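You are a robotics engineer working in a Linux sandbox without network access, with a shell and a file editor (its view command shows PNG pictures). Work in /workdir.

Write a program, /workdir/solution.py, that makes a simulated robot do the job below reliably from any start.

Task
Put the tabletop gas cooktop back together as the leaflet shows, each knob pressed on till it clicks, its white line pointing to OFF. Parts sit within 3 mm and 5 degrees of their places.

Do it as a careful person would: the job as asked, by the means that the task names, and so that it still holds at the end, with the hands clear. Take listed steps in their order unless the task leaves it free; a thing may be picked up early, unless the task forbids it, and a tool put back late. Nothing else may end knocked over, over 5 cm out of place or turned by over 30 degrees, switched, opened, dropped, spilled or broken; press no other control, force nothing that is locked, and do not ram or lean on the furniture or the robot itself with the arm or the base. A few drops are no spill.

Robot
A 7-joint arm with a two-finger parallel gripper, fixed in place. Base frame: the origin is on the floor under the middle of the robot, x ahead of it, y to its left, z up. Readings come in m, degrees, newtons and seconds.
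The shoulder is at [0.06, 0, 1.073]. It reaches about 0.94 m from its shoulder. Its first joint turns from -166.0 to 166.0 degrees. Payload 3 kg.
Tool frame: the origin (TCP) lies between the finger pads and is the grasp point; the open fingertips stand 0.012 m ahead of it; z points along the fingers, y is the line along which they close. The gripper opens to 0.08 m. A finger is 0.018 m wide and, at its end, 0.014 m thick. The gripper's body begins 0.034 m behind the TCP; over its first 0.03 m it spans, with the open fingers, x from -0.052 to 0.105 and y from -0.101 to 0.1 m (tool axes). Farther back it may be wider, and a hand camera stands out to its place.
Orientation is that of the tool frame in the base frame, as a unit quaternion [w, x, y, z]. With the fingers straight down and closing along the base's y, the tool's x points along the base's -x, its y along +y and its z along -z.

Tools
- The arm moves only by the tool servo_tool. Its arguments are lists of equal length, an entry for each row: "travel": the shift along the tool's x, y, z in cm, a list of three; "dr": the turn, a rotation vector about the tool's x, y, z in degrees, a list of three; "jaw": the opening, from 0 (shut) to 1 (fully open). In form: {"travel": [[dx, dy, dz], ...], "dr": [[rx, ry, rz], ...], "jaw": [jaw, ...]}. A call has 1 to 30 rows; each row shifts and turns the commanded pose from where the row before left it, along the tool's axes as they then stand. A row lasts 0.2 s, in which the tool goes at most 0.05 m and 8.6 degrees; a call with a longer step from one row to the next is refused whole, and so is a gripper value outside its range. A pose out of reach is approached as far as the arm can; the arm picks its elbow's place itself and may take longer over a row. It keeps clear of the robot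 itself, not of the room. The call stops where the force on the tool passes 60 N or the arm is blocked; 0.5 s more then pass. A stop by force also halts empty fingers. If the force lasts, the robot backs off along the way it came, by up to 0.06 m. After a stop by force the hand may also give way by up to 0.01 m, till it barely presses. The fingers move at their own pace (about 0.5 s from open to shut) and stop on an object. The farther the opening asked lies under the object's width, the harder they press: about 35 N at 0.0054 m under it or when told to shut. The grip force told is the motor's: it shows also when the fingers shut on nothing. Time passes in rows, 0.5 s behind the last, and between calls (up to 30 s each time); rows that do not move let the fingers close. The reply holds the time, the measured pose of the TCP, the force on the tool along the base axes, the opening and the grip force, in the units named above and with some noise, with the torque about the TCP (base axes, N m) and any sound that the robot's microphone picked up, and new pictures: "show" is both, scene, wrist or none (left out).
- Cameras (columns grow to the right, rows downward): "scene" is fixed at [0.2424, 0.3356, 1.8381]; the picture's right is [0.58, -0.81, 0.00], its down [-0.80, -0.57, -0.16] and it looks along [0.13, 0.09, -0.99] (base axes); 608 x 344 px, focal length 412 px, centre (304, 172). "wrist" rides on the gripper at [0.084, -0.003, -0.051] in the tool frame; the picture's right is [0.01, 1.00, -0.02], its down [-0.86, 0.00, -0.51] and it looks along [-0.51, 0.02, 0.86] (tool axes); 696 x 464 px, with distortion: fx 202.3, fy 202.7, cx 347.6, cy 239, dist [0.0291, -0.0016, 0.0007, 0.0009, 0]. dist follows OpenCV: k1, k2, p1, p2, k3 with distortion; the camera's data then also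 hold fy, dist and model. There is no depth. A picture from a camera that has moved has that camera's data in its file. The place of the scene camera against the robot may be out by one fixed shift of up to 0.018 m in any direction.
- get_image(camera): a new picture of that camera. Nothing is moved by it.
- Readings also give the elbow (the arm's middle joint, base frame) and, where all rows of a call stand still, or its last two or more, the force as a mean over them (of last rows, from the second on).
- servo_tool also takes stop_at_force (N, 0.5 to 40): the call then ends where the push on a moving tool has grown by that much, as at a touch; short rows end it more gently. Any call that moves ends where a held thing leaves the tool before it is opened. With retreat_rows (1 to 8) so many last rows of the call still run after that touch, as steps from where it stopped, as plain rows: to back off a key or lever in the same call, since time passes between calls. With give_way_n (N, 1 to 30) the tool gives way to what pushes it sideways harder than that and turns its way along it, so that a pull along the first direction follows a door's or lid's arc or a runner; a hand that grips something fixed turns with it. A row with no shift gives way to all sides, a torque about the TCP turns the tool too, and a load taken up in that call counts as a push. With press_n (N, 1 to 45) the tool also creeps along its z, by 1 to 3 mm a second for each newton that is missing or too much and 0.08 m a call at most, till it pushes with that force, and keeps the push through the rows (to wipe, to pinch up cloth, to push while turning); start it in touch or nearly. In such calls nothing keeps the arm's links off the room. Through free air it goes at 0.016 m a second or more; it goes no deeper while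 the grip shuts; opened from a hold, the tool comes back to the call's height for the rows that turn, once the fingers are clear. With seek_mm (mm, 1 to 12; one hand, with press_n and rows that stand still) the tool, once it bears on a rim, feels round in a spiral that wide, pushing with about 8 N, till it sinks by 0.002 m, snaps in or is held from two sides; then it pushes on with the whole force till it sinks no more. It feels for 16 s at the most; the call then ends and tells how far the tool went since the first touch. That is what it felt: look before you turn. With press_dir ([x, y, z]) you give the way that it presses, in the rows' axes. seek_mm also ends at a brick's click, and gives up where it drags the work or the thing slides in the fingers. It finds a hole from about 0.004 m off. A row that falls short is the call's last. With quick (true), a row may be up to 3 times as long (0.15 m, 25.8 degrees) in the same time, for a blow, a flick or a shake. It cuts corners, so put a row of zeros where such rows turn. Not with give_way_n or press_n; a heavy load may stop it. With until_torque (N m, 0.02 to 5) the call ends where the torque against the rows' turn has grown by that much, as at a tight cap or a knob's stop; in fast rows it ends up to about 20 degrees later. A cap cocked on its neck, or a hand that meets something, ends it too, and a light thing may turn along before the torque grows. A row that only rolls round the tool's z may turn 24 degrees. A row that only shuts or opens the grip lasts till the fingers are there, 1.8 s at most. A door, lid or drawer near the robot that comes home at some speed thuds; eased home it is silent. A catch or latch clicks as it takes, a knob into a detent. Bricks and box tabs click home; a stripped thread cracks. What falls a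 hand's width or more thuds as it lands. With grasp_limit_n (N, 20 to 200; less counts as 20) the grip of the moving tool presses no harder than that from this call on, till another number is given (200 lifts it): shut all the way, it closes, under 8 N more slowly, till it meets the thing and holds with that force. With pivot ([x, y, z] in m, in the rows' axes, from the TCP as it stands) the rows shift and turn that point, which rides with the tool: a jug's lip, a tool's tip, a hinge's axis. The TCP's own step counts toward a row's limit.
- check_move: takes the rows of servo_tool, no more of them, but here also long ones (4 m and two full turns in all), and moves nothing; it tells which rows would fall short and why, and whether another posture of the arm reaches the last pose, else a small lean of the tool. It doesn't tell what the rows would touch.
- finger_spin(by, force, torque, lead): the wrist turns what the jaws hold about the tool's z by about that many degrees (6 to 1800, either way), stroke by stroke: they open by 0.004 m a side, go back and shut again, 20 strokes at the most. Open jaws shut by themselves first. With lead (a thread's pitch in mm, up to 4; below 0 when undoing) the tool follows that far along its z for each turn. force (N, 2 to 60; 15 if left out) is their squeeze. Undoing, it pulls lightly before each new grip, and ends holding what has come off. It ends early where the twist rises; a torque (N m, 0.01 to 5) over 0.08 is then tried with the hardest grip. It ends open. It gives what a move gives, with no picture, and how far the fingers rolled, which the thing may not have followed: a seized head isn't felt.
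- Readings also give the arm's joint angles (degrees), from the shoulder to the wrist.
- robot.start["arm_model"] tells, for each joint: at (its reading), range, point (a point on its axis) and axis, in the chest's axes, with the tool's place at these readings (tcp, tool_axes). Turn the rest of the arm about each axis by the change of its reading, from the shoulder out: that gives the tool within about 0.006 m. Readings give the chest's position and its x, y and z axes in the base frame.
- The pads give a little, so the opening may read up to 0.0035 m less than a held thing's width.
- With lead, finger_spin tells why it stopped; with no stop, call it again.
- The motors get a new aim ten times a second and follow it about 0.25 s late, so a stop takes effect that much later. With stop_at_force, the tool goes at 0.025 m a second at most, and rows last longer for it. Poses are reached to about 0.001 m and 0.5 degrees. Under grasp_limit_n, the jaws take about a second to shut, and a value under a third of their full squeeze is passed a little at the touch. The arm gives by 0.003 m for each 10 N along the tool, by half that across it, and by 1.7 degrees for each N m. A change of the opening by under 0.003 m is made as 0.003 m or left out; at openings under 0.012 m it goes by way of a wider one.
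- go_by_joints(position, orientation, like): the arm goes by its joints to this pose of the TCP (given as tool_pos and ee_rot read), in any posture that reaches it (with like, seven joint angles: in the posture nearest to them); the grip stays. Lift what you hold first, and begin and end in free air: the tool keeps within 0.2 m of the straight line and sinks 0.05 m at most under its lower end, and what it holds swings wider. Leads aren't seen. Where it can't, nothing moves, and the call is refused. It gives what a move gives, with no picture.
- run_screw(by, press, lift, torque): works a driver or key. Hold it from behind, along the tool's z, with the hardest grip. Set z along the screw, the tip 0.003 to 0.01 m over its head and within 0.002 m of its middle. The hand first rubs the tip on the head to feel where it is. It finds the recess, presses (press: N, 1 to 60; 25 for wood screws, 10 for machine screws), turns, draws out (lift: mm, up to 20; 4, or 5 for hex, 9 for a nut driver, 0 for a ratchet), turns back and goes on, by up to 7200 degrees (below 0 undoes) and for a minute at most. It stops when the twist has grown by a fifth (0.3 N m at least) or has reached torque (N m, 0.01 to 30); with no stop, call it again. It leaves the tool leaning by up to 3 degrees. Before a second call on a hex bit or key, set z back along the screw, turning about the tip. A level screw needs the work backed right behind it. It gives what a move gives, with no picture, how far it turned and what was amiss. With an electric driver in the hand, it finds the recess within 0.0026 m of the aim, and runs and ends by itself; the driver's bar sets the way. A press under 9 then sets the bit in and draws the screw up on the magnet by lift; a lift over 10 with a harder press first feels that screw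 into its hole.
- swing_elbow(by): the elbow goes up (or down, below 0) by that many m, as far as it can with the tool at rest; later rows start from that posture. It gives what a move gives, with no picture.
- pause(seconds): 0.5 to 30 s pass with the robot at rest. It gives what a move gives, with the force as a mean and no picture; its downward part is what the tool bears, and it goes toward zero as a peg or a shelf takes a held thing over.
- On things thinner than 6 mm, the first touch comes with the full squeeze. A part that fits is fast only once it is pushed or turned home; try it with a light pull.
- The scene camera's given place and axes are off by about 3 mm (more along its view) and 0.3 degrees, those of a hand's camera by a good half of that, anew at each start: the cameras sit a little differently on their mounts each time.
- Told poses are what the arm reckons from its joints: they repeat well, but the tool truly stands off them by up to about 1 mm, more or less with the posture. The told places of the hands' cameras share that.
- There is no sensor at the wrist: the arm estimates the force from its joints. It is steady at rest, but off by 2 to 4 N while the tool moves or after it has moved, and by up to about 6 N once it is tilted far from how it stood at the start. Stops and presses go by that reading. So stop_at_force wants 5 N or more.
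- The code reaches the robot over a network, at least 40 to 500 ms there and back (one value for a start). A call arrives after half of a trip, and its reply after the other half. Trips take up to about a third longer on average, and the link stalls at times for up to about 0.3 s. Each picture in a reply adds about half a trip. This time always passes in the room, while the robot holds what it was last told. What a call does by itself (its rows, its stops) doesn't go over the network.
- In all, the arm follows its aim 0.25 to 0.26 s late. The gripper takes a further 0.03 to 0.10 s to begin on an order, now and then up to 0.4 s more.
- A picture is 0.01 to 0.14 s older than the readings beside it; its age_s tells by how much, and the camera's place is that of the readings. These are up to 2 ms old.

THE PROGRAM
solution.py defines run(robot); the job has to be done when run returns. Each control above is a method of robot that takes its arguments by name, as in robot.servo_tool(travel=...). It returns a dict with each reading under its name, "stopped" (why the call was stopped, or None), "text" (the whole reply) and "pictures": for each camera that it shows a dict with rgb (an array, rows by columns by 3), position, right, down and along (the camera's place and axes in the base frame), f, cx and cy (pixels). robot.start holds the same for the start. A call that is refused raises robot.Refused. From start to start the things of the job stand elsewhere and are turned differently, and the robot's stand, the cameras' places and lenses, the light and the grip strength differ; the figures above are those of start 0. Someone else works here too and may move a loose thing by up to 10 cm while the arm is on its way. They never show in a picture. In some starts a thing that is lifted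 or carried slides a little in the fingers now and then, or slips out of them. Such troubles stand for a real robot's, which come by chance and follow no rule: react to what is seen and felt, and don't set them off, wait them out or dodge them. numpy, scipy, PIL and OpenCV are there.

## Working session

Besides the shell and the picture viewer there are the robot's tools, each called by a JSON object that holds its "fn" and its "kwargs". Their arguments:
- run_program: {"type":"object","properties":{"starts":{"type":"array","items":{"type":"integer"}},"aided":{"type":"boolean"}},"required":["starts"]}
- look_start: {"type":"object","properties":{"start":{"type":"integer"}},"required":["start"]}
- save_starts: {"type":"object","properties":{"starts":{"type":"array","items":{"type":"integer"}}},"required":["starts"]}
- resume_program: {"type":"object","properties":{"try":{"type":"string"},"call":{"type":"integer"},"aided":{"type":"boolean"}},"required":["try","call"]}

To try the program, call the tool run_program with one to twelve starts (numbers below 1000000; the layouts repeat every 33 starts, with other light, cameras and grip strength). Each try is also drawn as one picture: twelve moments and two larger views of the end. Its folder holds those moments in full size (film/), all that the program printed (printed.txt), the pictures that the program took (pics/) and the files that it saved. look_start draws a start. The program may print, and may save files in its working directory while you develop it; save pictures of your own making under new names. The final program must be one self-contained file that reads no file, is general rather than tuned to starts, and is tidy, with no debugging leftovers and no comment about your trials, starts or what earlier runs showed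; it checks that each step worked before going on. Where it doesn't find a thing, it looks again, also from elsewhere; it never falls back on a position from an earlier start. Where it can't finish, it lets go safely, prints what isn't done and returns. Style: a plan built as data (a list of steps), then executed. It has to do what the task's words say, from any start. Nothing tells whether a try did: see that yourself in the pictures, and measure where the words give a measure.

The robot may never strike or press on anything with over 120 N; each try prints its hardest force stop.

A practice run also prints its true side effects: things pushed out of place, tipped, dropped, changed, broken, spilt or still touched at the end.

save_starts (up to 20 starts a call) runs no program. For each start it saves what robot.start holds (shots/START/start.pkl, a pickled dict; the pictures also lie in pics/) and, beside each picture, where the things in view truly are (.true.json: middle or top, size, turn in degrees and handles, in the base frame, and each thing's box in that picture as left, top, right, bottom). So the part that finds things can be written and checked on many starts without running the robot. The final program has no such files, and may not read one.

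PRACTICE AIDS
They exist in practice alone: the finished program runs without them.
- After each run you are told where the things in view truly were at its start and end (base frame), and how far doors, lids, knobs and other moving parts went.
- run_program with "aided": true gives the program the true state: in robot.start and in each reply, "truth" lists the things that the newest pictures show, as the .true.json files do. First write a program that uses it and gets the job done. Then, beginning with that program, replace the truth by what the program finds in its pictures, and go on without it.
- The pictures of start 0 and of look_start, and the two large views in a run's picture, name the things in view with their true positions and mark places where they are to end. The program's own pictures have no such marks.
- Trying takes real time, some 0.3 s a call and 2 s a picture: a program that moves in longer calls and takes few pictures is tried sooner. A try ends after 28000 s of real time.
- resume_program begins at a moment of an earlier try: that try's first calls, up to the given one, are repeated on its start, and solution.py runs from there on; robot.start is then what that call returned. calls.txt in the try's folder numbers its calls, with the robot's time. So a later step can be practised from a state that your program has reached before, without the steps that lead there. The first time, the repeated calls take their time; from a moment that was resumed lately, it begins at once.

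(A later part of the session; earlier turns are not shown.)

View /workdir/runs/006_start3/film.png

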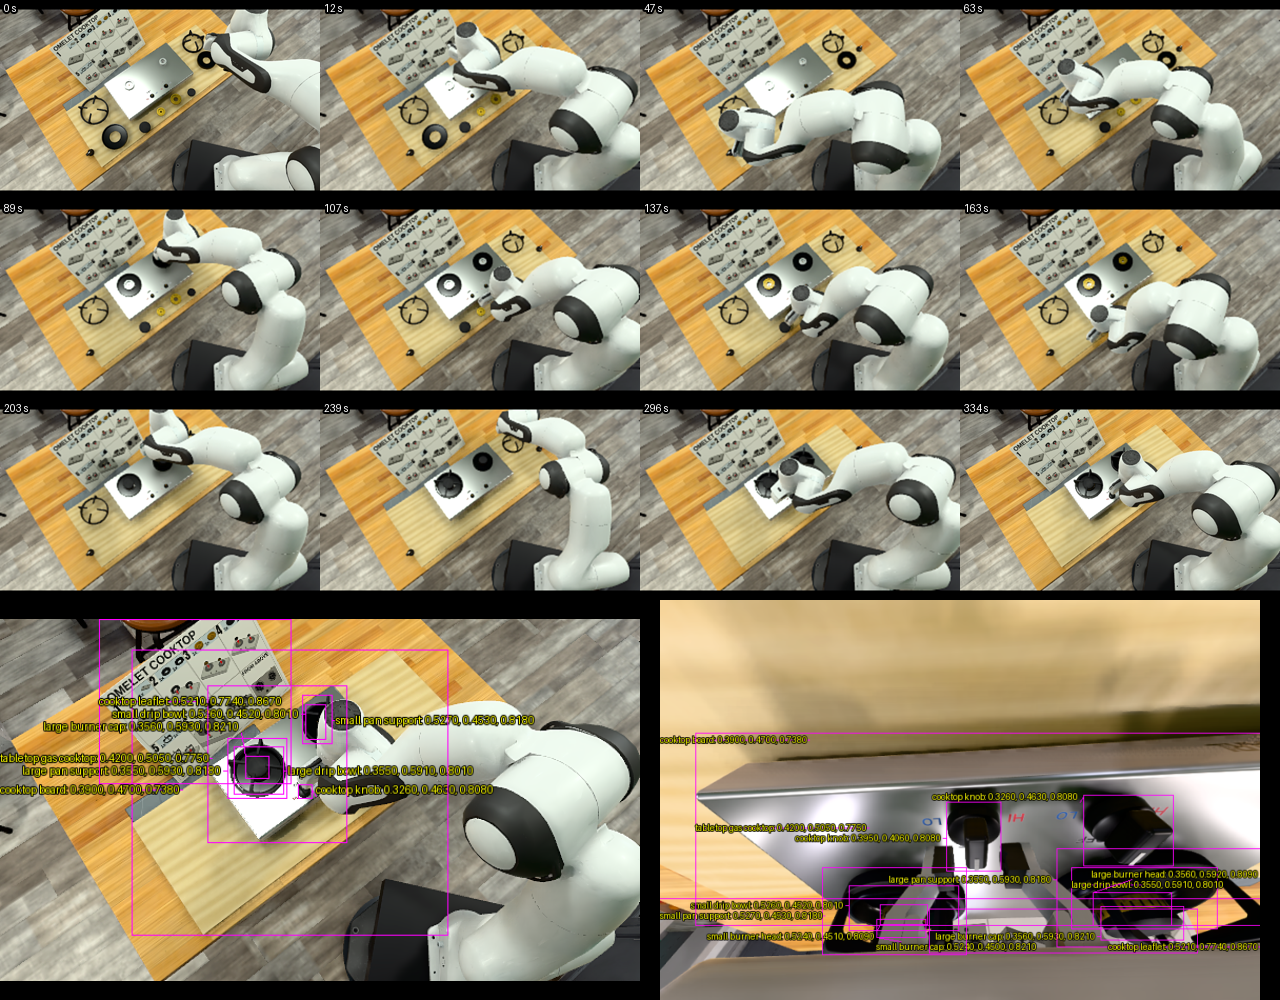

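```bash
cd /workdir && cat build.sh && cat src/a_geometry.py
```

```text
#!/bin/bash
cd /workdir; cat src/[a-e]_*.py > dev/sol.py
if [ "$1" = final ]; then cp dev/sol.py solution.py; else cat dev/sol.py dev/harness.py > solution.py; fi
cat dev/sol.py dev/harness.py > dev/solh.py
"""Puts the tabletop gas cooktop together in the order of its leaflet.

Every part is found by fitting its shape to the edges in the hand camera's pictures: where it
lies, how it sits in the fingers, and how it stands once it is put down.
Lengths are in mm, angles in degrees, and poses are 4 x 4 matrices in the base frame.
"""
import itertools
from dataclasses import dataclass, field

import cv2
import numpy as np
from scipy.spatial.transform import Rotation


# ---------------------------------------------------------------------------- poses

UP = np.array([0.0, 0.0, 1.0])


def unit(v):
    return v / np.maximum(np.linalg.norm(v, axis=-1, keepdims=True), 1e-12)


def wrap(angle, low=-180.0):
    return (angle - low) % 360.0 + low


def direction(angle):
    return np.array([np.cos(np.radians(angle)), np.sin(np.radians(angle)), 0.0])


def bearing(v):
    return float(np.degrees(np.arctan2(v[1], v[0])))


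def rotation(vector):
    return cv2.Rodrigues(np.radians(np.asarray(vector, float)))[0]


def rotation_vector(matrix):
    return Rotation.from_matrix(matrix[:3, :3]).as_rotvec(degrees=True)


def frame(place=(0, 0, 0), yaw=0.0, tilt=(0, 0, 0)):
    pose = np.eye(4)
    pose[:3, :3] = rotation((0, 0, yaw)) @ rotation(tilt)
    pose[:3, 3] = place
    return pose


def inverse(pose):
    return np.linalg.inv(pose)


def apply(pose, points):
    return np.asarray(points, float) @ pose[:3, :3].T + pose[:3, 3]


def shifted(pose, by):
    return frame(by) @ pose


def turned(pose, vector, about):
    """The pose turned by a rotation vector about a point."""
    return frame(about, tilt=vector) @ shifted(pose, -np.asarray(about))


def lean(pose):
    """How far the pose's z is from upright."""
    return float(np.degrees(np.arccos(np.clip(pose[2, 2], -1, 1))))


def gap(a, b):
    return float(np.linalg.norm(a[:3, 3] - b[:3, 3]))


def grid(*axes):
    return np.stack(np.meshgrid(*axes, indexing="ij"), -1).reshape(-1, len(axes)).astype(float)


# ---------------------------------------------------------------------------- shapes
# An edge sample is a row: point, tangent, the normals of its two faces, the way out of the
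# body, whether it shows also inside the outline, and the sign of the step in brightness.

def edge_rows(point, tangent, first, second, crease=False, sign=0, out=None):
    out = unit(first + second) if out is None else out
    columns = [np.broadcast_to(c, point.shape) for c in (point, tangent, first, second, out)]
    return np.hstack(columns + [np.tile([float(crease), sign], (len(point), 1))])


def along(a, b, spacing):
    count = max(1, round(np.linalg.norm(b - a) / spacing))
    return a + (b - a) * ((np.arange(count) + 0.5) / count)[:, None]


class Section:
    """A counter-clockwise polygon that tells quickly which points it holds."""

    def __init__(self, corners):
        self.corners = np.array(corners, float)
        sides = np.roll(self.corners, -1, 0) - self.corners
        self.normals = unit(sides[:, ::-1] * (1, -1))
        self.low = self.corners.min(0) - 1
        self.cells = np.zeros((np.ptp(self.corners, axis=0) * 4 + 9).astype(int)[::-1], np.uint8)
        cv2.fillPoly(self.cells, [np.round((self.corners - self.low) * 4).astype(np.int32)], 1)

    def holds(self, a, b):
        rows, columns = self.cells.shape
        i = np.clip((b - self.low[1]) * 4 + 0.5, 0, rows - 1).astype(np.intp)
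        j = np.clip((a - self.low[0]) * 4 + 0.5, 0, columns - 1).astype(np.intp)
        return self.cells[i, j] > 0


class Round:
    """A solid of revolution with a (radius, height) profile."""

    def __init__(self, profile, at=(0, 0), creases=(), sign=1, spacing=3.0):
        self.section, self.at = Section(profile), np.array([*at, 0.0])
        normals, rows = self.section.normals, []
        for i, (radius, height) in enumerate(self.section.corners):
            if radius > 0:
                count = int(np.clip(2 * np.pi * radius / spacing, 12, 96))
                out = np.array([direction(a) for a in np.arange(count) * 360 / count])
                faces = [out * n[0] + UP * n[1] for n in (normals[i - 1], normals[i])]
                rows.append(edge_rows(self.at + out * radius + UP * height, np.cross(UP, out),
                                      *faces, i in creases, sign))
        self.edges = np.vstack(rows)

    def holds(self, points):
        p = points - self.at
        return self.section.holds(np.hypot(p[..., 0], p[..., 1]), p[..., 2])


class Slab:
    """An upright plate with bevelled edges and an (along, height) profile."""

    def __init__(self, profile, thickness, bevel, yaw=0.0, sign=1, spacing=3.0):
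        self.section, self.axes = Section(profile), rotation((0, 0, yaw))
        self.half = thickness / 2 - bevel / 2
        ahead, across = self.axes[:, 0], self.axes[:, 1]
        corners, normals = (v[:, :1] * ahead + v[:, 1:] * UP
                            for v in (self.section.corners, self.section.normals))
        mitre = normals + np.roll(normals, 1, 0)
        inset = corners - bevel * mitre / (mitre * normals).sum(1, keepdims=True)
        inner, rows = thickness / 2 - bevel, []
        for i, normal in enumerate(normals):
            j = (i + 1) % len(corners)
            tangent = unit(corners[j] - corners[i])
            for side in (across, -across):
                slope = unit(normal + side)
                rows.append(edge_rows(along(corners[i], corners[j], spacing) + side * inner,
                                      tangent, normal, slope, sign=sign))
                rows.append(edge_rows(along(inset[i], inset[j], spacing) + side * thickness / 2,
                                      tangent, slope, side, sign=sign))
            rows.append(edge_rows(corners[i] + along(-across * inner, across * inner, spacing),
                                  across, normals[i - 1], normal, sign=sign))
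        self.edges = np.vstack(rows)

    def holds(self, points):
        p = points @ self.axes
        return (np.abs(p[..., 1]) < self.half) & self.section.holds(p[..., 0], p[..., 2])


class Stripe:
    """A white rectangle painted on a level face."""

    def __init__(self, x, y, height):
        corners = np.array([(x[0], y[0], height), (x[1], y[0], height),
                            (x[1], y[1], height), (x[0], y[1], height)], float)
        self.edges = np.vstack([
            edge_rows(along(a, b, 1.5), unit(b - a), UP, UP, True, -1, np.cross(unit(b - a), UP))
            for a, b in zip(corners, np.roll(corners, -1, 0))])

    def holds(self, points):
        return np.zeros(points.shape[:-1], bool)


class Shape:
    """A rigid body made of solids. It looks the same again after `period` degrees (0: round)."""

    def __init__(self, kind, solids, period=0, brass=False):
        self.kind, self.solids, self.period, self.brass = kind, solids, period, brass
        self.edges = np.vstack([s.edges for s in solids])
        points = self.edges[:, :3]
        self.radius = float(np.hypot(points[:, 0], points[:, 1]).max())
        self.height = float(points[:, 2].max())
        self.middle = UP * (self.height + points[:, 2].min()) / 2
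        self.extent = float(np.linalg.norm(points - self.middle, axis=1).max())
        cells = grid(*[np.arange(a + 0.5, b, 1.9) for a, b in zip(points.min(0), points.max(0))])
        self.cloud = np.vstack([points, cells[self.holds(cells)]])

    def holds(self, points):
        return np.any([s.holds(points) for s in self.solids], 0)

    def blocks(self, starts, ways):
        """Which rays meet the body."""
        offset = self.middle - starts
        nearest = (offset * ways).sum(1)
        chord = self.extent ** 2 - (offset ** 2).sum(1) + nearest ** 2
        met = np.zeros(len(starts), bool)
        near = np.flatnonzero((chord > 0) & (nearest + np.sqrt(np.abs(chord)) > 0))
        if len(near):
            half = np.sqrt(chord[near])
            depths = np.linspace(np.maximum(nearest[near] - half, 0), nearest[near] + half,
                                 int(np.clip(self.extent, 24, 64)), axis=1)
            met[near] = self.holds(starts[near, None] + ways[near, None] * depths[..., None]).any(1)
        return met


def drip_bowl(outer, hole):
    return Shape("bowl", [Round([
        (hole, 0), (outer - 0.5, 0), (outer, 0.5), (outer, 17), (outer - 0.8, 17.8),
        (outer - 3, 17.8), (outer - 3, 3), (hole + 3, 3), (hole + 3, 8), (hole, 8)], spacing=4)])


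def burner_head(outer):
    return Shape("head", [Round([
        (outer - 16.6, 0), (outer - 12, 0), (outer - 12, 8.2), (outer, 8.2), (outer, 20),
        (outer - 5.1, 20), (outer - 6.6, 18.5), (outer - 6.6, 13), (outer - 16.6, 13)],
        creases=(4, 5, 6, 8), sign=0)], brass=True)


def burner_cap(outer):
    return Shape("cap", [Round([
        (0, 0), (outer - 8.6, 0), (outer - 8.6, 6), (outer, 6), (outer, 13.2), (outer - 1, 14),
        (0, 15.5)], spacing=2)])


def pan_support(outer, tip):
    inner = outer - 7
    ring = Round([(inner + 0.5, 0), (outer - 0.5, 0), (outer, 0.5), (outer, 12), (outer - 1, 13),
                  (inner + 1, 13), (inner, 12), (inner, 0.5)], spacing=4)
    prong = [(inner + 1.2, 11), (outer, 11), (outer, 48.3), (outer - 3.5, 51.8), (tip + 1, 51.8),
             (tip, 50.8), (tip, 45.6), (outer - 8.8, 39.9)]
    return Shape("support", [ring] + [Slab(prong, 6.9, 0.7, yaw, spacing=5)
                                      for yaw in (45, 135, 225, 315)], period=90)


def control_knob():
    skirt = Round([(0, 0), (16.7, 0), (17.2, 0.5), (16.4, 9.2), (15, 11.8), (0, 11.8)], spacing=2)
    bar = Slab([(-15.8, 8), (15.8, 8), (15.8, 24.2), (13.9, 26.1), (-13.9, 26.1), (-15.8, 24.2)],
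               13, 1.9, 90, spacing=2)
    return Shape("knob", [skirt, bar, Stripe((-1.5, 1.5), (2, 15), 26.1)], period=360)


def burner_cup(outer, at):
    return Round([(outer - 9, 0), (outer, 0), (outer, 14.5), (outer - 1.5, 16), (outer - 7.5, 16),
                  (outer - 9, 14.5)], at, creases=(2, 3, 4, 5), sign=0, spacing=4)


def valve_stem(at):
    return [Round([(0, 0), (11.35, 0), (11.35, 2), (0, 2)], at, spacing=1.5),
            Round([(0, 2), (3, 2), (3, 12.5), (1.8, 15), (0, 15)], at, sign=0)]


# The cooktop's frame: origin in the middle of its plate, x to the right, y to the back (OFF).
LARGE_BURNER, SMALL_BURNER = (-105, 30), (115, 30)
LEFT_STEM, RIGHT_STEM = (-45, -88), (45, -88)
PLATE = np.array([210.0, 120.0])                    # half sizes
BOARD, BOARD_MIDDLE = np.array([450.0, 175.0]), np.array([0.0, -42.0])
BOARD_LEVEL, TABLE_LEVEL = -50.0, -58.0

FITTINGS = Shape("cooktop", [burner_cup(27, LARGE_BURNER), burner_cup(20, SMALL_BURNER),
                             *valve_stem(LEFT_STEM), *valve_stem(RIGHT_STEM)], period=360)
HOUSING = Shape("cooktop", [Slab([(-210, -3.5), (210, -3.5), (210, -3), (207, 0), (-207, 0),
                                  (-210, -3)], 236, 0.1, sign=0, spacing=12)], period=180)
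LARGE_BOWL, SMALL_BOWL = drip_bowl(64, 28.5), drip_bowl(54, 21.5)
LARGE_HEAD, SMALL_HEAD = burner_head(28.6), burner_head(21.6)
LARGE_CAP, SMALL_CAP = burner_cap(29), burner_cap(22)
LARGE_SUPPORT, SMALL_SUPPORT = pan_support(72.5, 25.3), pan_support(62.5, 18.3)
KNOB = control_knob()


def hand_boxes(opening):
    """The fingers, the gripper's body and its camera, as (low, high) corners in the tool frame."""
    w = opening / 2
    finger = [((-9, w, -6), (9, w + 14.5, 12)), ((-9.5, w + 6, -14), (9.5, w + 21, -6)),
              ((-11, w + 7, -34), (11, w + 27, -14))]
    other = [((a[0], -b[1], a[2]), (b[0], -a[1], b[2])) for a, b in finger]
    body = [((-24, -101, -64), (24, 101, -34)), ((-52, -101, -90), (45, 101, -48)),
            ((24, -22, -90), (105, 22, -34))]
    return np.array(finger + other + body, float)
```

```bash
cd /workdir && cat src/b_vision.py
```

```text
# ---------------------------------------------------------------------------- seeing

class View:
    """A picture with its camera and, for the hand camera, the hand that is in the way."""

    def __init__(self, picture, tool=None, opening=80.0, correction=np.eye(4)):
        u, _, vt = np.linalg.svd(np.array([picture[k] for k in ("right", "down", "along")]).T)
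        self.told = frame(np.array(picture["position"]) * 1000)
        self.told[:3, :3] = u @ vt
        self.camera = self.told @ correction
        self.focal = np.array([picture["f"], picture.get("fy", picture["f"])])
        self.centre = np.array([picture["cx"], picture["cy"]])
        self.distortion = picture.get("dist", np.zeros(5))
        self.image = cv2.GaussianBlur(np.asarray(picture["rgb"], np.float32), (0, 0), 0.6)
        self.tool, self.opening = tool, opening

    @property
    def eye(self):
        return self.camera[:3, 3]

    def project(self, points):
        q = (points - self.eye) @ self.camera[:3, :3]
        depth = np.maximum(q[..., 2], 1e-3)
        x, y = q[..., 0] / depth, q[..., 1] / depth
        k1, k2, p1, p2, k3 = self.distortion
        r2 = np.minimum(x * x + y * y, 6.0)
        gain = 1 + r2 * (k1 + r2 * (k2 + r2 * k3))
        return np.stack([x * gain + 2 * p1 * x * y + p2 * (r2 + 2 * x * x),
                         y * gain + 2 * p2 * x * y + p1 * (r2 + 2 * y * y)], -1) * self.focal + self.centre

    def sample(self, pixels):
        """Colours at a two-dimensional array of pixels."""
        return cv2.remap(self.image, np.clip(pixels, -1e4, 1e4).astype(np.float32), None,
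                         cv2.INTER_LINEAR, borderMode=cv2.BORDER_REPLICATE)

    def shows(self, points, margin=2.5):
        """Which points are in the picture and neither behind nor before the hand."""
        pixels = self.project(points)
        seen = ((pixels > 4) & (pixels < np.array(self.image.shape[1::-1]) - 5)).all(-1)
        if self.tool is not None:
            to_tool = inverse(self.tool)
            eye = apply(to_tool, self.eye)
            ways = apply(to_tool, points) - eye + 1e-9
            for low, high in hand_boxes(self.opening)[:7]:
                a, b = (low - margin - eye) / ways, (high + margin - eye) / ways
                seen &= np.minimum(a, b).max(-1) > np.maximum(a, b).min(-1)
        return seen

    def pixel_size(self, point):
        return float(np.linalg.norm(point - self.eye) / self.focal[0])

    def plan(self, pose, half, cell):
        """The picture as seen from straight above on the pose's xy plane, and where it is valid."""
        xs, ys = (np.arange(-h, h + cell / 2, cell) for h in half)
        points = apply(pose, grid(xs, ys, [0])).reshape(len(xs), len(ys), 3)
        return points, self.sample(self.project(points)), self.shows(points)


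@dataclass
class Trace:
    """The edges of a body that a view should show."""
    rows: np.ndarray        # the edge samples, in the body's frame
    signs: np.ndarray       # +1 where it is brighter outside, -1 inside, 0 either
    share: float            # the part of the edges that nothing else hides

    def pixels(self, view, pose):
        """Points in the room, their pixels and the edges' outward normals in the picture."""
        points = apply(pose, self.rows[:, :3])
        pixels = view.project(points)
        tangents, outs = (view.project(points + self.rows[:, k:k + 3] @ pose[:3, :3].T * 0.1) - pixels
                          for k in (3, 12))
        normals = unit(tangents)[:, ::-1] * (1, -1)
        return points, pixels, normals * np.where((normals * outs).sum(1) < 0, -1, 1)[:, None]


def trace(shape, pose, view, others=(), most=None):
    """The visible edges of a shape; `others` are (shape, pose) pairs that may hide or back it."""
    rows = shape.edges
    eye = apply(inverse(pose), view.eye)
    ways = unit(eye - rows[:, :3])
    first, second = (rows[:, 6:9] * ways).sum(1), (rows[:, 9:12] * ways).sum(1)
    keep = np.flatnonzero((first * second < 0) | ((rows[:, 15] > 0) & (np.minimum(first, second) > 0.05)))
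    if most:
        keep = keep[::max(1, len(keep) // most)]
    rows, ways = rows[keep], ways[keep]
    starts = rows[:, :3] + unit(rows[:, 6:9] + rows[:, 9:12]) * 0.6
    beside = starts + unit(rows[:, 12:15] - ways * (rows[:, 12:15] * ways).sum(1, keepdims=True))
    keep = ~shape.blocks(starts, ways)
    backed = np.flatnonzero(keep & (rows[:, 16] > 0))
    keep[backed] = ~shape.blocks(beside[backed], -ways[backed])
    rows, points = rows[keep], apply(pose, beside[keep])
    keep, signs = view.shows(points), rows[:, 16].copy()
    for other, other_pose in others:
        starts = apply(inverse(other_pose), points)
        ways = unit(apply(inverse(other_pose), view.eye) - starts)
        keep &= ~other.blocks(starts + 2 * ways, ways)
        signs[other.blocks(starts, -ways) & (signs > 0)] = 0
        if other.kind != "cooktop" and not other.brass and shape.kind in ("bowl", "support", "knob"):
            keep &= (signs != 0)
    return Trace(rows[keep], signs[keep], float(keep.mean()) if len(keep) else 0.0)


def contrast(inside, outside, signs):
    """The step in colour across edges, relative to their brightness."""
    step = outside - inside
    size = np.where(signs == 0, np.linalg.norm(step, axis=-1) / np.sqrt(3), step.mean(-1) * signs)
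    return size / ((inside + outside).mean(-1) / 2 + 30)


def find_edges(view, pixels, normals, signs, reach):
    """How far along each normal the clearest edge lies, and its contrast."""
    steps = np.arange(-reach - 1.25, reach + 1.3, 0.25)
    colours = view.sample(pixels[:, None] + normals[:, None] * steps[:, None])
    strength = contrast(colours[:, :-6], colours[:, 6:], signs[:, None])
    slope = strength * ((colours[:, :-6] + colours[:, 6:]).mean(-1) / 2 + 30)
    steps, each = steps[3:-3], np.arange(len(pixels))
    middle = slope[:, 2:-2]
    peaks = (middle >= slope[:, 1:-3]) & (middle >= slope[:, 3:-1])
    best = np.argmax(peaks * strength[:, 2:-2] * np.exp(-0.5 * (steps[2:-2] / reach) ** 2), 1) + 2
    a, b, c = slope[each, best - 2], slope[each, best], slope[each, best + 2]
    offsets = steps[best] + 0.25 * np.clip((a - c) / np.minimum(a - 2 * b + c, -1e-6), -1, 1)
    return offsets, strength[each, best] * peaks[each, best - 2]


def edge_equations(edges, pose, view, reach, pivot):
    """Weighted rows of the misfit: its slopes by the body's and the camera's shift and turn."""
    points, pixels, normals = edges.pixels(view, pose)
    offsets, strength = find_edges(view, pixels, normals, edges.signs, reach)
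    pull = np.stack([((view.project(points + axis * 0.1) - pixels) * normals).sum(1) * 10
                     for axis in np.eye(3)], 1)
    axes, degree = view.camera[:3, :3], np.radians(1)
    slopes = np.hstack([pull, np.cross(points - pivot, pull) * degree,
                        -pull @ axes, -np.cross(points - view.eye, pull) @ axes * degree])
    weights = np.clip((strength - 0.03) / 0.15, 0, 1) * min(1.0, 80 / len(points)) / 0.4 ** 2
    return slopes, offsets, weights


def fit(shapes, guess, views, spread, others=(), axes=np.eye(3), pivot=None, prior=None,
        reaches=(5, 4, 3, 2, 1.5, 1.5), camera_spread=None):
    """The pose at which the shapes' edges lie best on those in the views.

    `spread` tells how far it may lie from `prior`, in shifts and turns along `axes`.
    With `camera_spread` the views' common camera error is solved for too, and applied to them.
    """
    pose, prior = guess, guess if prior is None else prior
    pivot = apply(inverse(prior), apply(prior, shapes[0].middle) if pivot is None else pivot)
    to_axes = np.kron(np.eye(2), axes.T)
    stiffness = np.zeros((12, 12))
    stiffness[:6, :6] = to_axes.T @ np.diag(1 / np.square(spread)) @ to_axes
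    stiffness[6:, 6:] = np.diag(1 / np.square(camera_spread or [1e-4] * 6))
    for turn, reach in enumerate(reaches):
        if turn % 2 == 0:
            traces = [(trace(s, pose, v, others), v) for v in views for s in shapes]
            traces = [(t, v) for t, v in traces if len(t.rows) > 3]
        if not traces:
            break
        centre = apply(pose, pivot)
        slopes, offsets, weights = map(np.concatenate, zip(*[
            edge_equations(t, pose, v, reach, centre) for t, v in traces]))
        correction = inverse(views[0].told) @ views[0].camera if camera_spread else np.eye(4)
        so_far = np.r_[centre - apply(prior, pivot), rotation_vector(pose @ inverse(prior)),
                       correction[:3, 3], rotation_vector(correction)]
        step = np.zeros(12)
        for scale in np.array([1.0, 0.5, 0.3, 0.25]) * reach:
            weighted = slopes.T * weights / (1 + ((offsets - slopes @ step) / scale) ** 2) ** 2
            step = np.linalg.solve(weighted @ slopes + stiffness, weighted @ offsets - stiffness @ so_far)
        pose = shifted(turned(pose, step[3:6], centre), step[:3])
        if camera_spread:
            for view in views:
                view.camera = view.camera @ frame(step[6:9], tilt=step[9:])
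    return pose


def agreement(shape, pose, views, others=()):
    """The part of the shape's visible edges that the views bear out; 0 if too few are visible."""
    hits, share = [], 0.0
    for view in views:
        edges = trace(shape, pose, view, others)
        if len(edges.rows) > 8:
            _, pixels, normals = edges.pixels(view, pose)
            offsets, strength = find_edges(view, pixels, normals, edges.signs, 1.5)
            needed = np.where(edges.signs > 0, 0.2, 0.07)
            hits.append(np.clip(2 - np.abs(offsets) / 0.6, 0, 1) * np.clip(strength / needed, 0, 1) ** 2)
            share += edges.share
    return float(np.concatenate(hits).mean() * min(1.0, share / 0.35)) if hits else 0.0


def best_starts(shape, poses, shifts, view, cell, others=(), count=3):
    """Of the poses, each moved by each shift, the few whose edges show most contrast."""
    found = []
    for pose in poses:
        edges = trace(shape, pose, view, others, most=110)
        if len(edges.rows) < 8:
            continue
        points, _, normals = edges.pixels(view, pose)
        pixels = view.project(points + shifts[:, None])
        across = normals * max(1.2, 0.7 * cell / view.pixel_size(pose[:3, 3]))
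        steps = contrast(view.sample(pixels - across), view.sample(pixels + across), edges.signs)
        scores = np.clip(steps / np.where(edges.signs > 0, 0.7, 0.35), -0.5, 1).mean(1)
        found.append((scores.max() * min(1.0, edges.share / 0.35), shifted(pose, shifts[scores.argmax()])))
    return [pose for _, pose in sorted(found, key=lambda f: -f[0])[:count]]


def peaks(score, count, apart):
    """Indices of the highest separate maxima of a map."""
    top = (score >= cv2.dilate(score, np.ones((apart, apart), np.uint8))) & (score > 0)
    found = np.argwhere(top)
    return [tuple(i) for i in found[np.argsort(-score[top])[:count]]]


def cooktop_guesses(view, centre, levels):
    """Poses at which a bare metal rectangle of the plate's size is surrounded by wood."""
    cell, found = 6.0, []
    a, b = (PLATE / cell).astype(int)
    for level in levels:
        points, colours, valid = view.plan(frame((*centre[:2], level)), (900, 900), cell)
        wood = np.clip((colours[..., 0] - colours[..., 2]) / (colours.sum(-1) + 30) / 0.15, 0, 1)
        layers = np.dstack([wood, np.minimum(colours.mean(-1) / 70, 1)]) * valid[..., None]
        layers = np.dstack([layers[..., 0], layers[..., 1] * (1 - layers[..., 0])]).astype(np.float32)
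        middle = (np.array(wood.shape) - 1) / 2
        for yaw in range(0, 180, 4):
            warp = cv2.getRotationMatrix2D(tuple(middle), -yaw, 1)
            wood, metal = cv2.split(cv2.warpAffine(layers, warp, valid.shape))
            ends, sides = (cv2.blur(wood - metal, size) for size in ((2 * b, 3), (3, 2 * a)))
            score = 2 * cv2.blur(metal, (2 * b, 2 * a))
            for sign in (-1, 1):
                score += (np.roll(ends, sign * (a + 2), 0) - np.roll(ends, sign * (a - 2), 0)) / 2
                score += (np.roll(sides, sign * (b + 2), 1) - np.roll(sides, sign * (b - 2), 1)) / 4
            for index in peaks(score, 2, 15):
                pose = frame((*centre[:2], level), yaw) @ frame((*(index - middle) * cell, 0))
                found.append((score[index], pose))
    guesses = []
    for _, pose in sorted(found, key=lambda f: -f[0]):
        if all(gap(pose, g) > 45 for g in guesses):
            guesses.append(pose)
    return [g @ frame(yaw=flip) for g in guesses[:4] for flip in (0, 180)]


LEVEL = (20, 20, 10, 0.01, 0.01, 10)        # spread of a pose that is known to be level


def find_cooktop(view, centre, levels=(780, 800, 820)):
    """The likeliest pose of the cooktop in a view, and how well it agrees."""
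    best = (0.0, None)
    for guess in cooktop_guesses(view, centre, levels):
        poses = [guess @ frame((0, 0, z), yaw) for z in (-12, 0, 12) for yaw in (-3, -1, 1, 3)]
        steps = np.arange(-30, 31, 3)
        for start in best_starts(FITTINGS, poses, grid(steps, steps, [0]), view, 3, count=2):
            pose = fit([FITTINGS, HOUSING], start, [view], LEVEL)
            score = agreement(FITTINGS, pose, [view]) * agreement(HOUSING, pose, [view])
            best = max(best, (np.sqrt(score), pose), key=lambda b: b[0])
    return best
```

```bash
cd /workdir && cat src/c_world.py src/d_arm.py
```

```text
# ---------------------------------------------------------------------------- the worktop

@dataclass(eq=False)
class Part:
    shape: Shape
    pose: np.ndarray
    score: float = 0.0
    fitted: bool = False


def ground(points):
    """The level of the bare plate, board or table under points of the cooktop's frame."""
    xy = points[..., :2]
    level = np.where((np.abs(xy - BOARD_MIDDLE) < BOARD).all(-1), BOARD_LEVEL, TABLE_LEVEL)
    return np.where((np.abs(xy) < PLATE).all(-1), 0.0, level)


def leaflet(points):
    """The height of the space behind the cooktop in which the leaflet leans."""
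    height = np.clip((points[..., 1] - 145) * 3.5, 0, 320)
    return TABLE_LEVEL + height * (np.abs(points[..., 0]) < 305)


class Relief:
    """A height map of the worktop with the things on it."""
    CELL, HALF = 2.0, np.array([760.0, 460.0])
    MARGINS = (8, 5, 3, 1)

    def __init__(self, cooktop, bodies):
        self.to_cooktop = inverse(cooktop)
        xs, ys = (np.arange(-h, h + 1, self.CELL) for h in self.HALF)
        cells = grid(xs, ys).reshape(len(xs), len(ys), 2)
        self.solid = ground(cells).astype(np.float32)
        for shape, pose in bodies:
            points = apply(self.to_cooktop @ pose, shape.cloud)
            np.maximum.at(self.solid, self.index(points), points[:, 2])
        heights = np.maximum(self.solid, leaflet(cells)).astype(np.float32)
        self.grown = {m: cv2.dilate(heights, cv2.getStructuringElement(cv2.MORPH_ELLIPSE, (m | 1, m | 1)))
                      + m / 2 for m in self.MARGINS}

    def index(self, points):
        cells = np.round((np.clip(points[..., :2], -self.HALF, self.HALF) + self.HALF) / self.CELL)
        return cells[..., 0].astype(int), cells[..., 1].astype(int)

    def headroom(self, points, margin=None):
        """How far the points could sink before they touch, or come within the margin."""
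        points = apply(self.to_cooktop, points)
        heights = self.grown[margin] if margin else self.solid
        return float((points[..., 2] - heights[self.index(points)]).min())

    def room(self, points):
        """The widest margin that the points keep, or 0."""
        return next((m for m in self.MARGINS if self.headroom(points, m) > 0), 0)

    def rested(self, shape, pose):
        """The pose raised or lowered till the shape just touches."""
        return shifted(pose, -UP * self.headroom(apply(pose, shape.cloud)))


def darkness(colours, brass):
    """How much like the black, or the brass, parts colours are."""
    if brass:
        return np.log((colours[..., :2].mean(-1) + 25) / (colours[..., 2] + 25)) - 0.3 * np.log(colours[..., 2] + 25)
    return -np.log(colours.max(-1) + 25)


def part_spots(shape, view, cooktop, centre, half, count):
    """Places around a centre at which something of the shape's size and colour lies."""
    cell, spots = 2.5, []
    height = 8 if shape.kind == "support" else 0.7 * shape.height
    hole = {"bowl": 0.45, "support": 0.89}.get(shape.kind, 0) * shape.radius
    steps = np.arange(-36, 37) * cell
    radii = np.hypot(*np.meshgrid(steps, steps))
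    body = (radii < shape.radius) & (radii >= hole)
    around = ~body & (radii < shape.radius + 11) & (radii > hole - 11)
    kernel = (body / body.sum() - around / around.sum()).astype(np.float32)
    centre = apply(inverse(cooktop), centre)
    for level in (BOARD_LEVEL, 0):
        plane = cooktop @ frame((*centre[:2], level + height))
        points, colours, valid = view.plan(plane, np.add(half, shape.radius), cell)
        dark = darkness(colours, shape.brass)
        dark[~valid] = np.median(dark[valid]) if valid.any() else 0
        score = cv2.filter2D(dark, -1, kernel)
        local = apply(inverse(cooktop), points)
        score[((ground(local) == 0) != (level == 0)) | (leaflet(local) > 150) | (local[..., 1] < -265)] = 0
        spots += [(score[i], points[i] - UP * height) for i in peaks(score, count, 9) if score[i] > 0.1]
    return [place for _, place in sorted(spots, key=lambda s: -s[0])[:count]]


def has_colour(shape, pose, view, others):
    """Whether the inside of the shape's outline is brass or black, as the shape is."""
    rows = trace(shape, pose, view, others).rows
    rows = rows[rows[:, 16] >= 0]
    if len(rows) < 8:
        return False
    colours = view.sample(view.project(apply(pose, rows[:, :3] - 2.5 * rows[:, 12:15]))[None])[0]
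    red, green, blue = np.median(colours, 0)
    if shape.brass:
        return blue < 0.62 * min(red, green) and green > 25
    return max(red, green, blue) < 125 and min(red, green) - blue < 45


def postures(shape, tilted):
    """Ways in which the shape may lie: upright at any turn, or also leaning."""
    yaws = np.arange(0, max(shape.period, 1), 10 if shape.kind == "support" else 20)
    most = min(28.0, np.degrees(np.arcsin(min(1.0, 20 / shape.radius))))
    tilts = [np.zeros(3)]
    if tilted:
        tilts = [direction(a) * most * k for a in range(0, 360, 45) for k in (0.5, 1)]
    return [frame(tilt=t) @ frame(yaw=yaw) for t in tilts for yaw in yaws]


LYING = (8, 8, 4, 8, 8, 15)         # spread of a pose that may lean
STANDING = (8, 8, 1, 0.5, 0.5, 15)  # and of one that stands flat on a known level


def stripe_contrast(pose, views):
    """How much brighter than its sides the place of a knob's white line is."""
    points = apply(pose, grid([-3.8, 0, 3.8], [5, 8.5, 12], [26.1])).reshape(3, 3, 3)
    shades = [view.sample(view.project(points)).min(-1) for view in views]
    return float(np.mean([s[1] - (s[0] + s[2]) / 2 for s in shades]))


def refine(shape, start, views, relief, others):
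    """The part that is fitted from a start, flat unless it agrees clearly better when it leans."""
    if shape is KNOB:
        start = fit([shape], start, views, LYING, others, reaches=(4, 3, 2))
        start = max((start, start @ frame(yaw=180)), key=lambda p: stripe_contrast(p, views))
    free = fit([shape], start, views, LYING, others)
    afloat = abs(relief.headroom(apply(free, shape.cloud)))
    best = Part(shape, free, agreement(shape, free, views, others) - 0.03 * max(0.0, afloat - 4))
    if lean(free) < 12:
        flat = relief.rested(shape, frame(free[:3, 3], bearing(free[:, 0])))
        flat = fit([shape], flat, views, STANDING, others, reaches=(3, 2, 1.5, 1.5))
        score = agreement(shape, flat, views, others)
        if score > best.score - 0.04:
            best = Part(shape, flat, score)
    if not has_colour(shape, best.pose, views[-1], others):
        best.score = 0.0
    return best


def part_at(shape, place, views, relief, others, tilted=False):
    """The best fit of the shape near a place."""
    poses = [shifted(relief.rested(shape, shifted(p, place - p[:3, :3] @ shape.middle * (1, 1, 0))), UP * 0)
             for p in postures(shape, tilted)]
    steps = np.arange(-10, 11, 2)
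    starts = best_starts(shape, poses, grid(steps, steps, [0]), views[-1], 2, others, 4 if tilted else 2)
    return max((refine(shape, s, views, relief, others) for s in starts),
               key=lambda p: p.score, default=Part(shape, frame(place)))


# ---------------------------------------------------------------------------- the arm

FINGERS_DOWN = np.diag([-1.0, 1.0, -1.0, 1.0])
OPEN = 80.0


class Trouble(Exception):
    """A step went wrong in a way that a new attempt may mend."""


def hand_frame(place, heading, pitch=0.0):
    """A tool pose: fingers down, tipped by `pitch` toward `heading`, the camera behind them."""
    return frame(place, heading, (0, -pitch, 0)) @ FINGERS_DOWN


def hand_points(opening):
    """Points on the faces of the hand, in the tool frame."""
    found = []
    for number, (low, high) in enumerate(hand_boxes(opening)):
        spacing = 4 if number < 6 else 8
        points = grid(*[np.linspace(a, b, int((b - a) / spacing) + 2) for a, b in zip(low, high)])
        found.append(points[(np.isclose(points, high) | np.isclose(points, low) & (True, True, False)).any(1)])
    return np.vstack(found)


class Arm:
    """Moves the robot and keeps its latest readings."""
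    TWISTS = (-105.0, 200.0)    # headings of the hand, from the way out, that the last joint allows

    def __init__(self, robot):
        self.robot, self.reading, self.opening = robot, robot.start, OPEN
        model = robot.start["arm_model"]
        joints = np.array(model["point"]) * 1000
        self.shoulder = joints[0] + np.array(robot.start["chest position"]) * 1000
        self.span = np.linalg.norm(joints[3] - joints[0]) + np.linalg.norm(joints[4] - joints[3])
        wrist = (np.array(model["tcp"]) * 1000 - joints[4]) @ np.array(model["tool_axes"]).T
        self.wrist_length, self.wrist_offset = wrist[2], np.hypot(*wrist[:2])
        self.camera = inverse(self.pose) @ View(robot.start["pictures"]["wrist"]).told
        self.correction = np.eye(4)

    @property
    def pose(self):
        w, x, y, z = self.reading["ee_rot"]
        pose = frame(np.array(self.reading["tool_pos"]) * 1000)
        pose[:3, :3] = Rotation.from_quat([x, y, z, w]).as_matrix()
        return pose

    @property
    def width(self):
        return self.reading["width"] * 1000

    def look(self):
        picture = self.robot.get_image(camera="wrist")["pictures"]["wrist"]
        view = View(picture, None, self.width, self.correction)
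        view.tool = view.told @ inverse(self.camera)
        return view

    def azimuth(self, place):
        return bearing(place - self.shoulder)

    def attitude(self, pose):
        """The heading of the hand, and its tilt as a level rotation vector."""
        level = (pose @ FINGERS_DOWN)[:3, :3]
        tilt = unit(np.cross(UP, level[:, 2])) * lean(level)
        return bearing(rotation(-tilt) @ level[:, 0]), tilt

    def twist(self, pose):
        return wrap(self.attitude(pose)[0] - self.azimuth(pose[:3, 3]), -132)

    def slack(self, pose):
        """How far from stretched the arm is at a pose."""
        offset = pose[:3, 3] - self.wrist_length * pose[:3, 2] - self.shoulder
        axial = offset @ pose[:3, 2]
        return self.span - np.hypot(axial, np.sqrt(offset @ offset - axial ** 2) - self.wrist_offset)

    def reaches(self, pose, slack=3.0):
        return self.slack(pose) > slack and self.TWISTS[0] < self.twist(pose) < self.TWISTS[1]

    def path(self, start, goal, stride):
        """Poses along a straight line, with the hand turning the way that its last joint can."""
        (first, tilt), (last, goal_tilt) = self.attitude(start), self.attitude(goal)
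        turn = wrap(last - first)
        if abs(turn) > 25:
            turn = (self.twist(goal) - self.twist(start)
                    + self.azimuth(goal[:3, 3]) - self.azimuth(start[:3, 3]))
        count = int(max(gap(start, goal) / stride, np.hypot(turn, np.linalg.norm(goal_tilt - tilt)) / 7.5)) + 1
        return [frame(start[:3, 3] + (goal - start)[:3, 3] * k, tilt=tilt + (goal_tilt - tilt) * k)
                @ hand_frame((0, 0, 0), first + turn * k) for k in np.arange(1, count + 1) / count]

    def servo(self, steps, **options):
        """Runs rows, given as pose changes in the tool frame, and tells why they were stopped."""
        for first in range(0, len(steps), 30):
            rows = steps[first:first + 30]
            self.reading = self.robot.servo_tool(
                travel=[(row[:3, 3] / 10).tolist() for row in rows],
                dr=[rotation_vector(row).tolist() for row in rows],
                jaw=[self.opening / OPEN] * len(rows), **options)
            if self.reading["stopped"]:
                return self.reading["stopped"]
        return None

    def move(self, goal, stride=40.0, **options):
        poses = [self.pose] + self.path(self.pose, goal, stride)
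        return self.servo([inverse(a) @ b for a, b in zip(poses, poses[1:])], **options)

    def go(self, goal, stride=40.0, **options):
        """Moves through free air to a pose."""
        stopped = self.move(goal, stride, **options)
        if stopped or gap(self.pose, goal) > 5:
            raise Trouble(f"the arm didn't get to its aim ({stopped or 'it fell short'})")

    def set_opening(self, opening):
        self.opening = min(opening, OPEN)
        self.servo([np.eye(4)])
```

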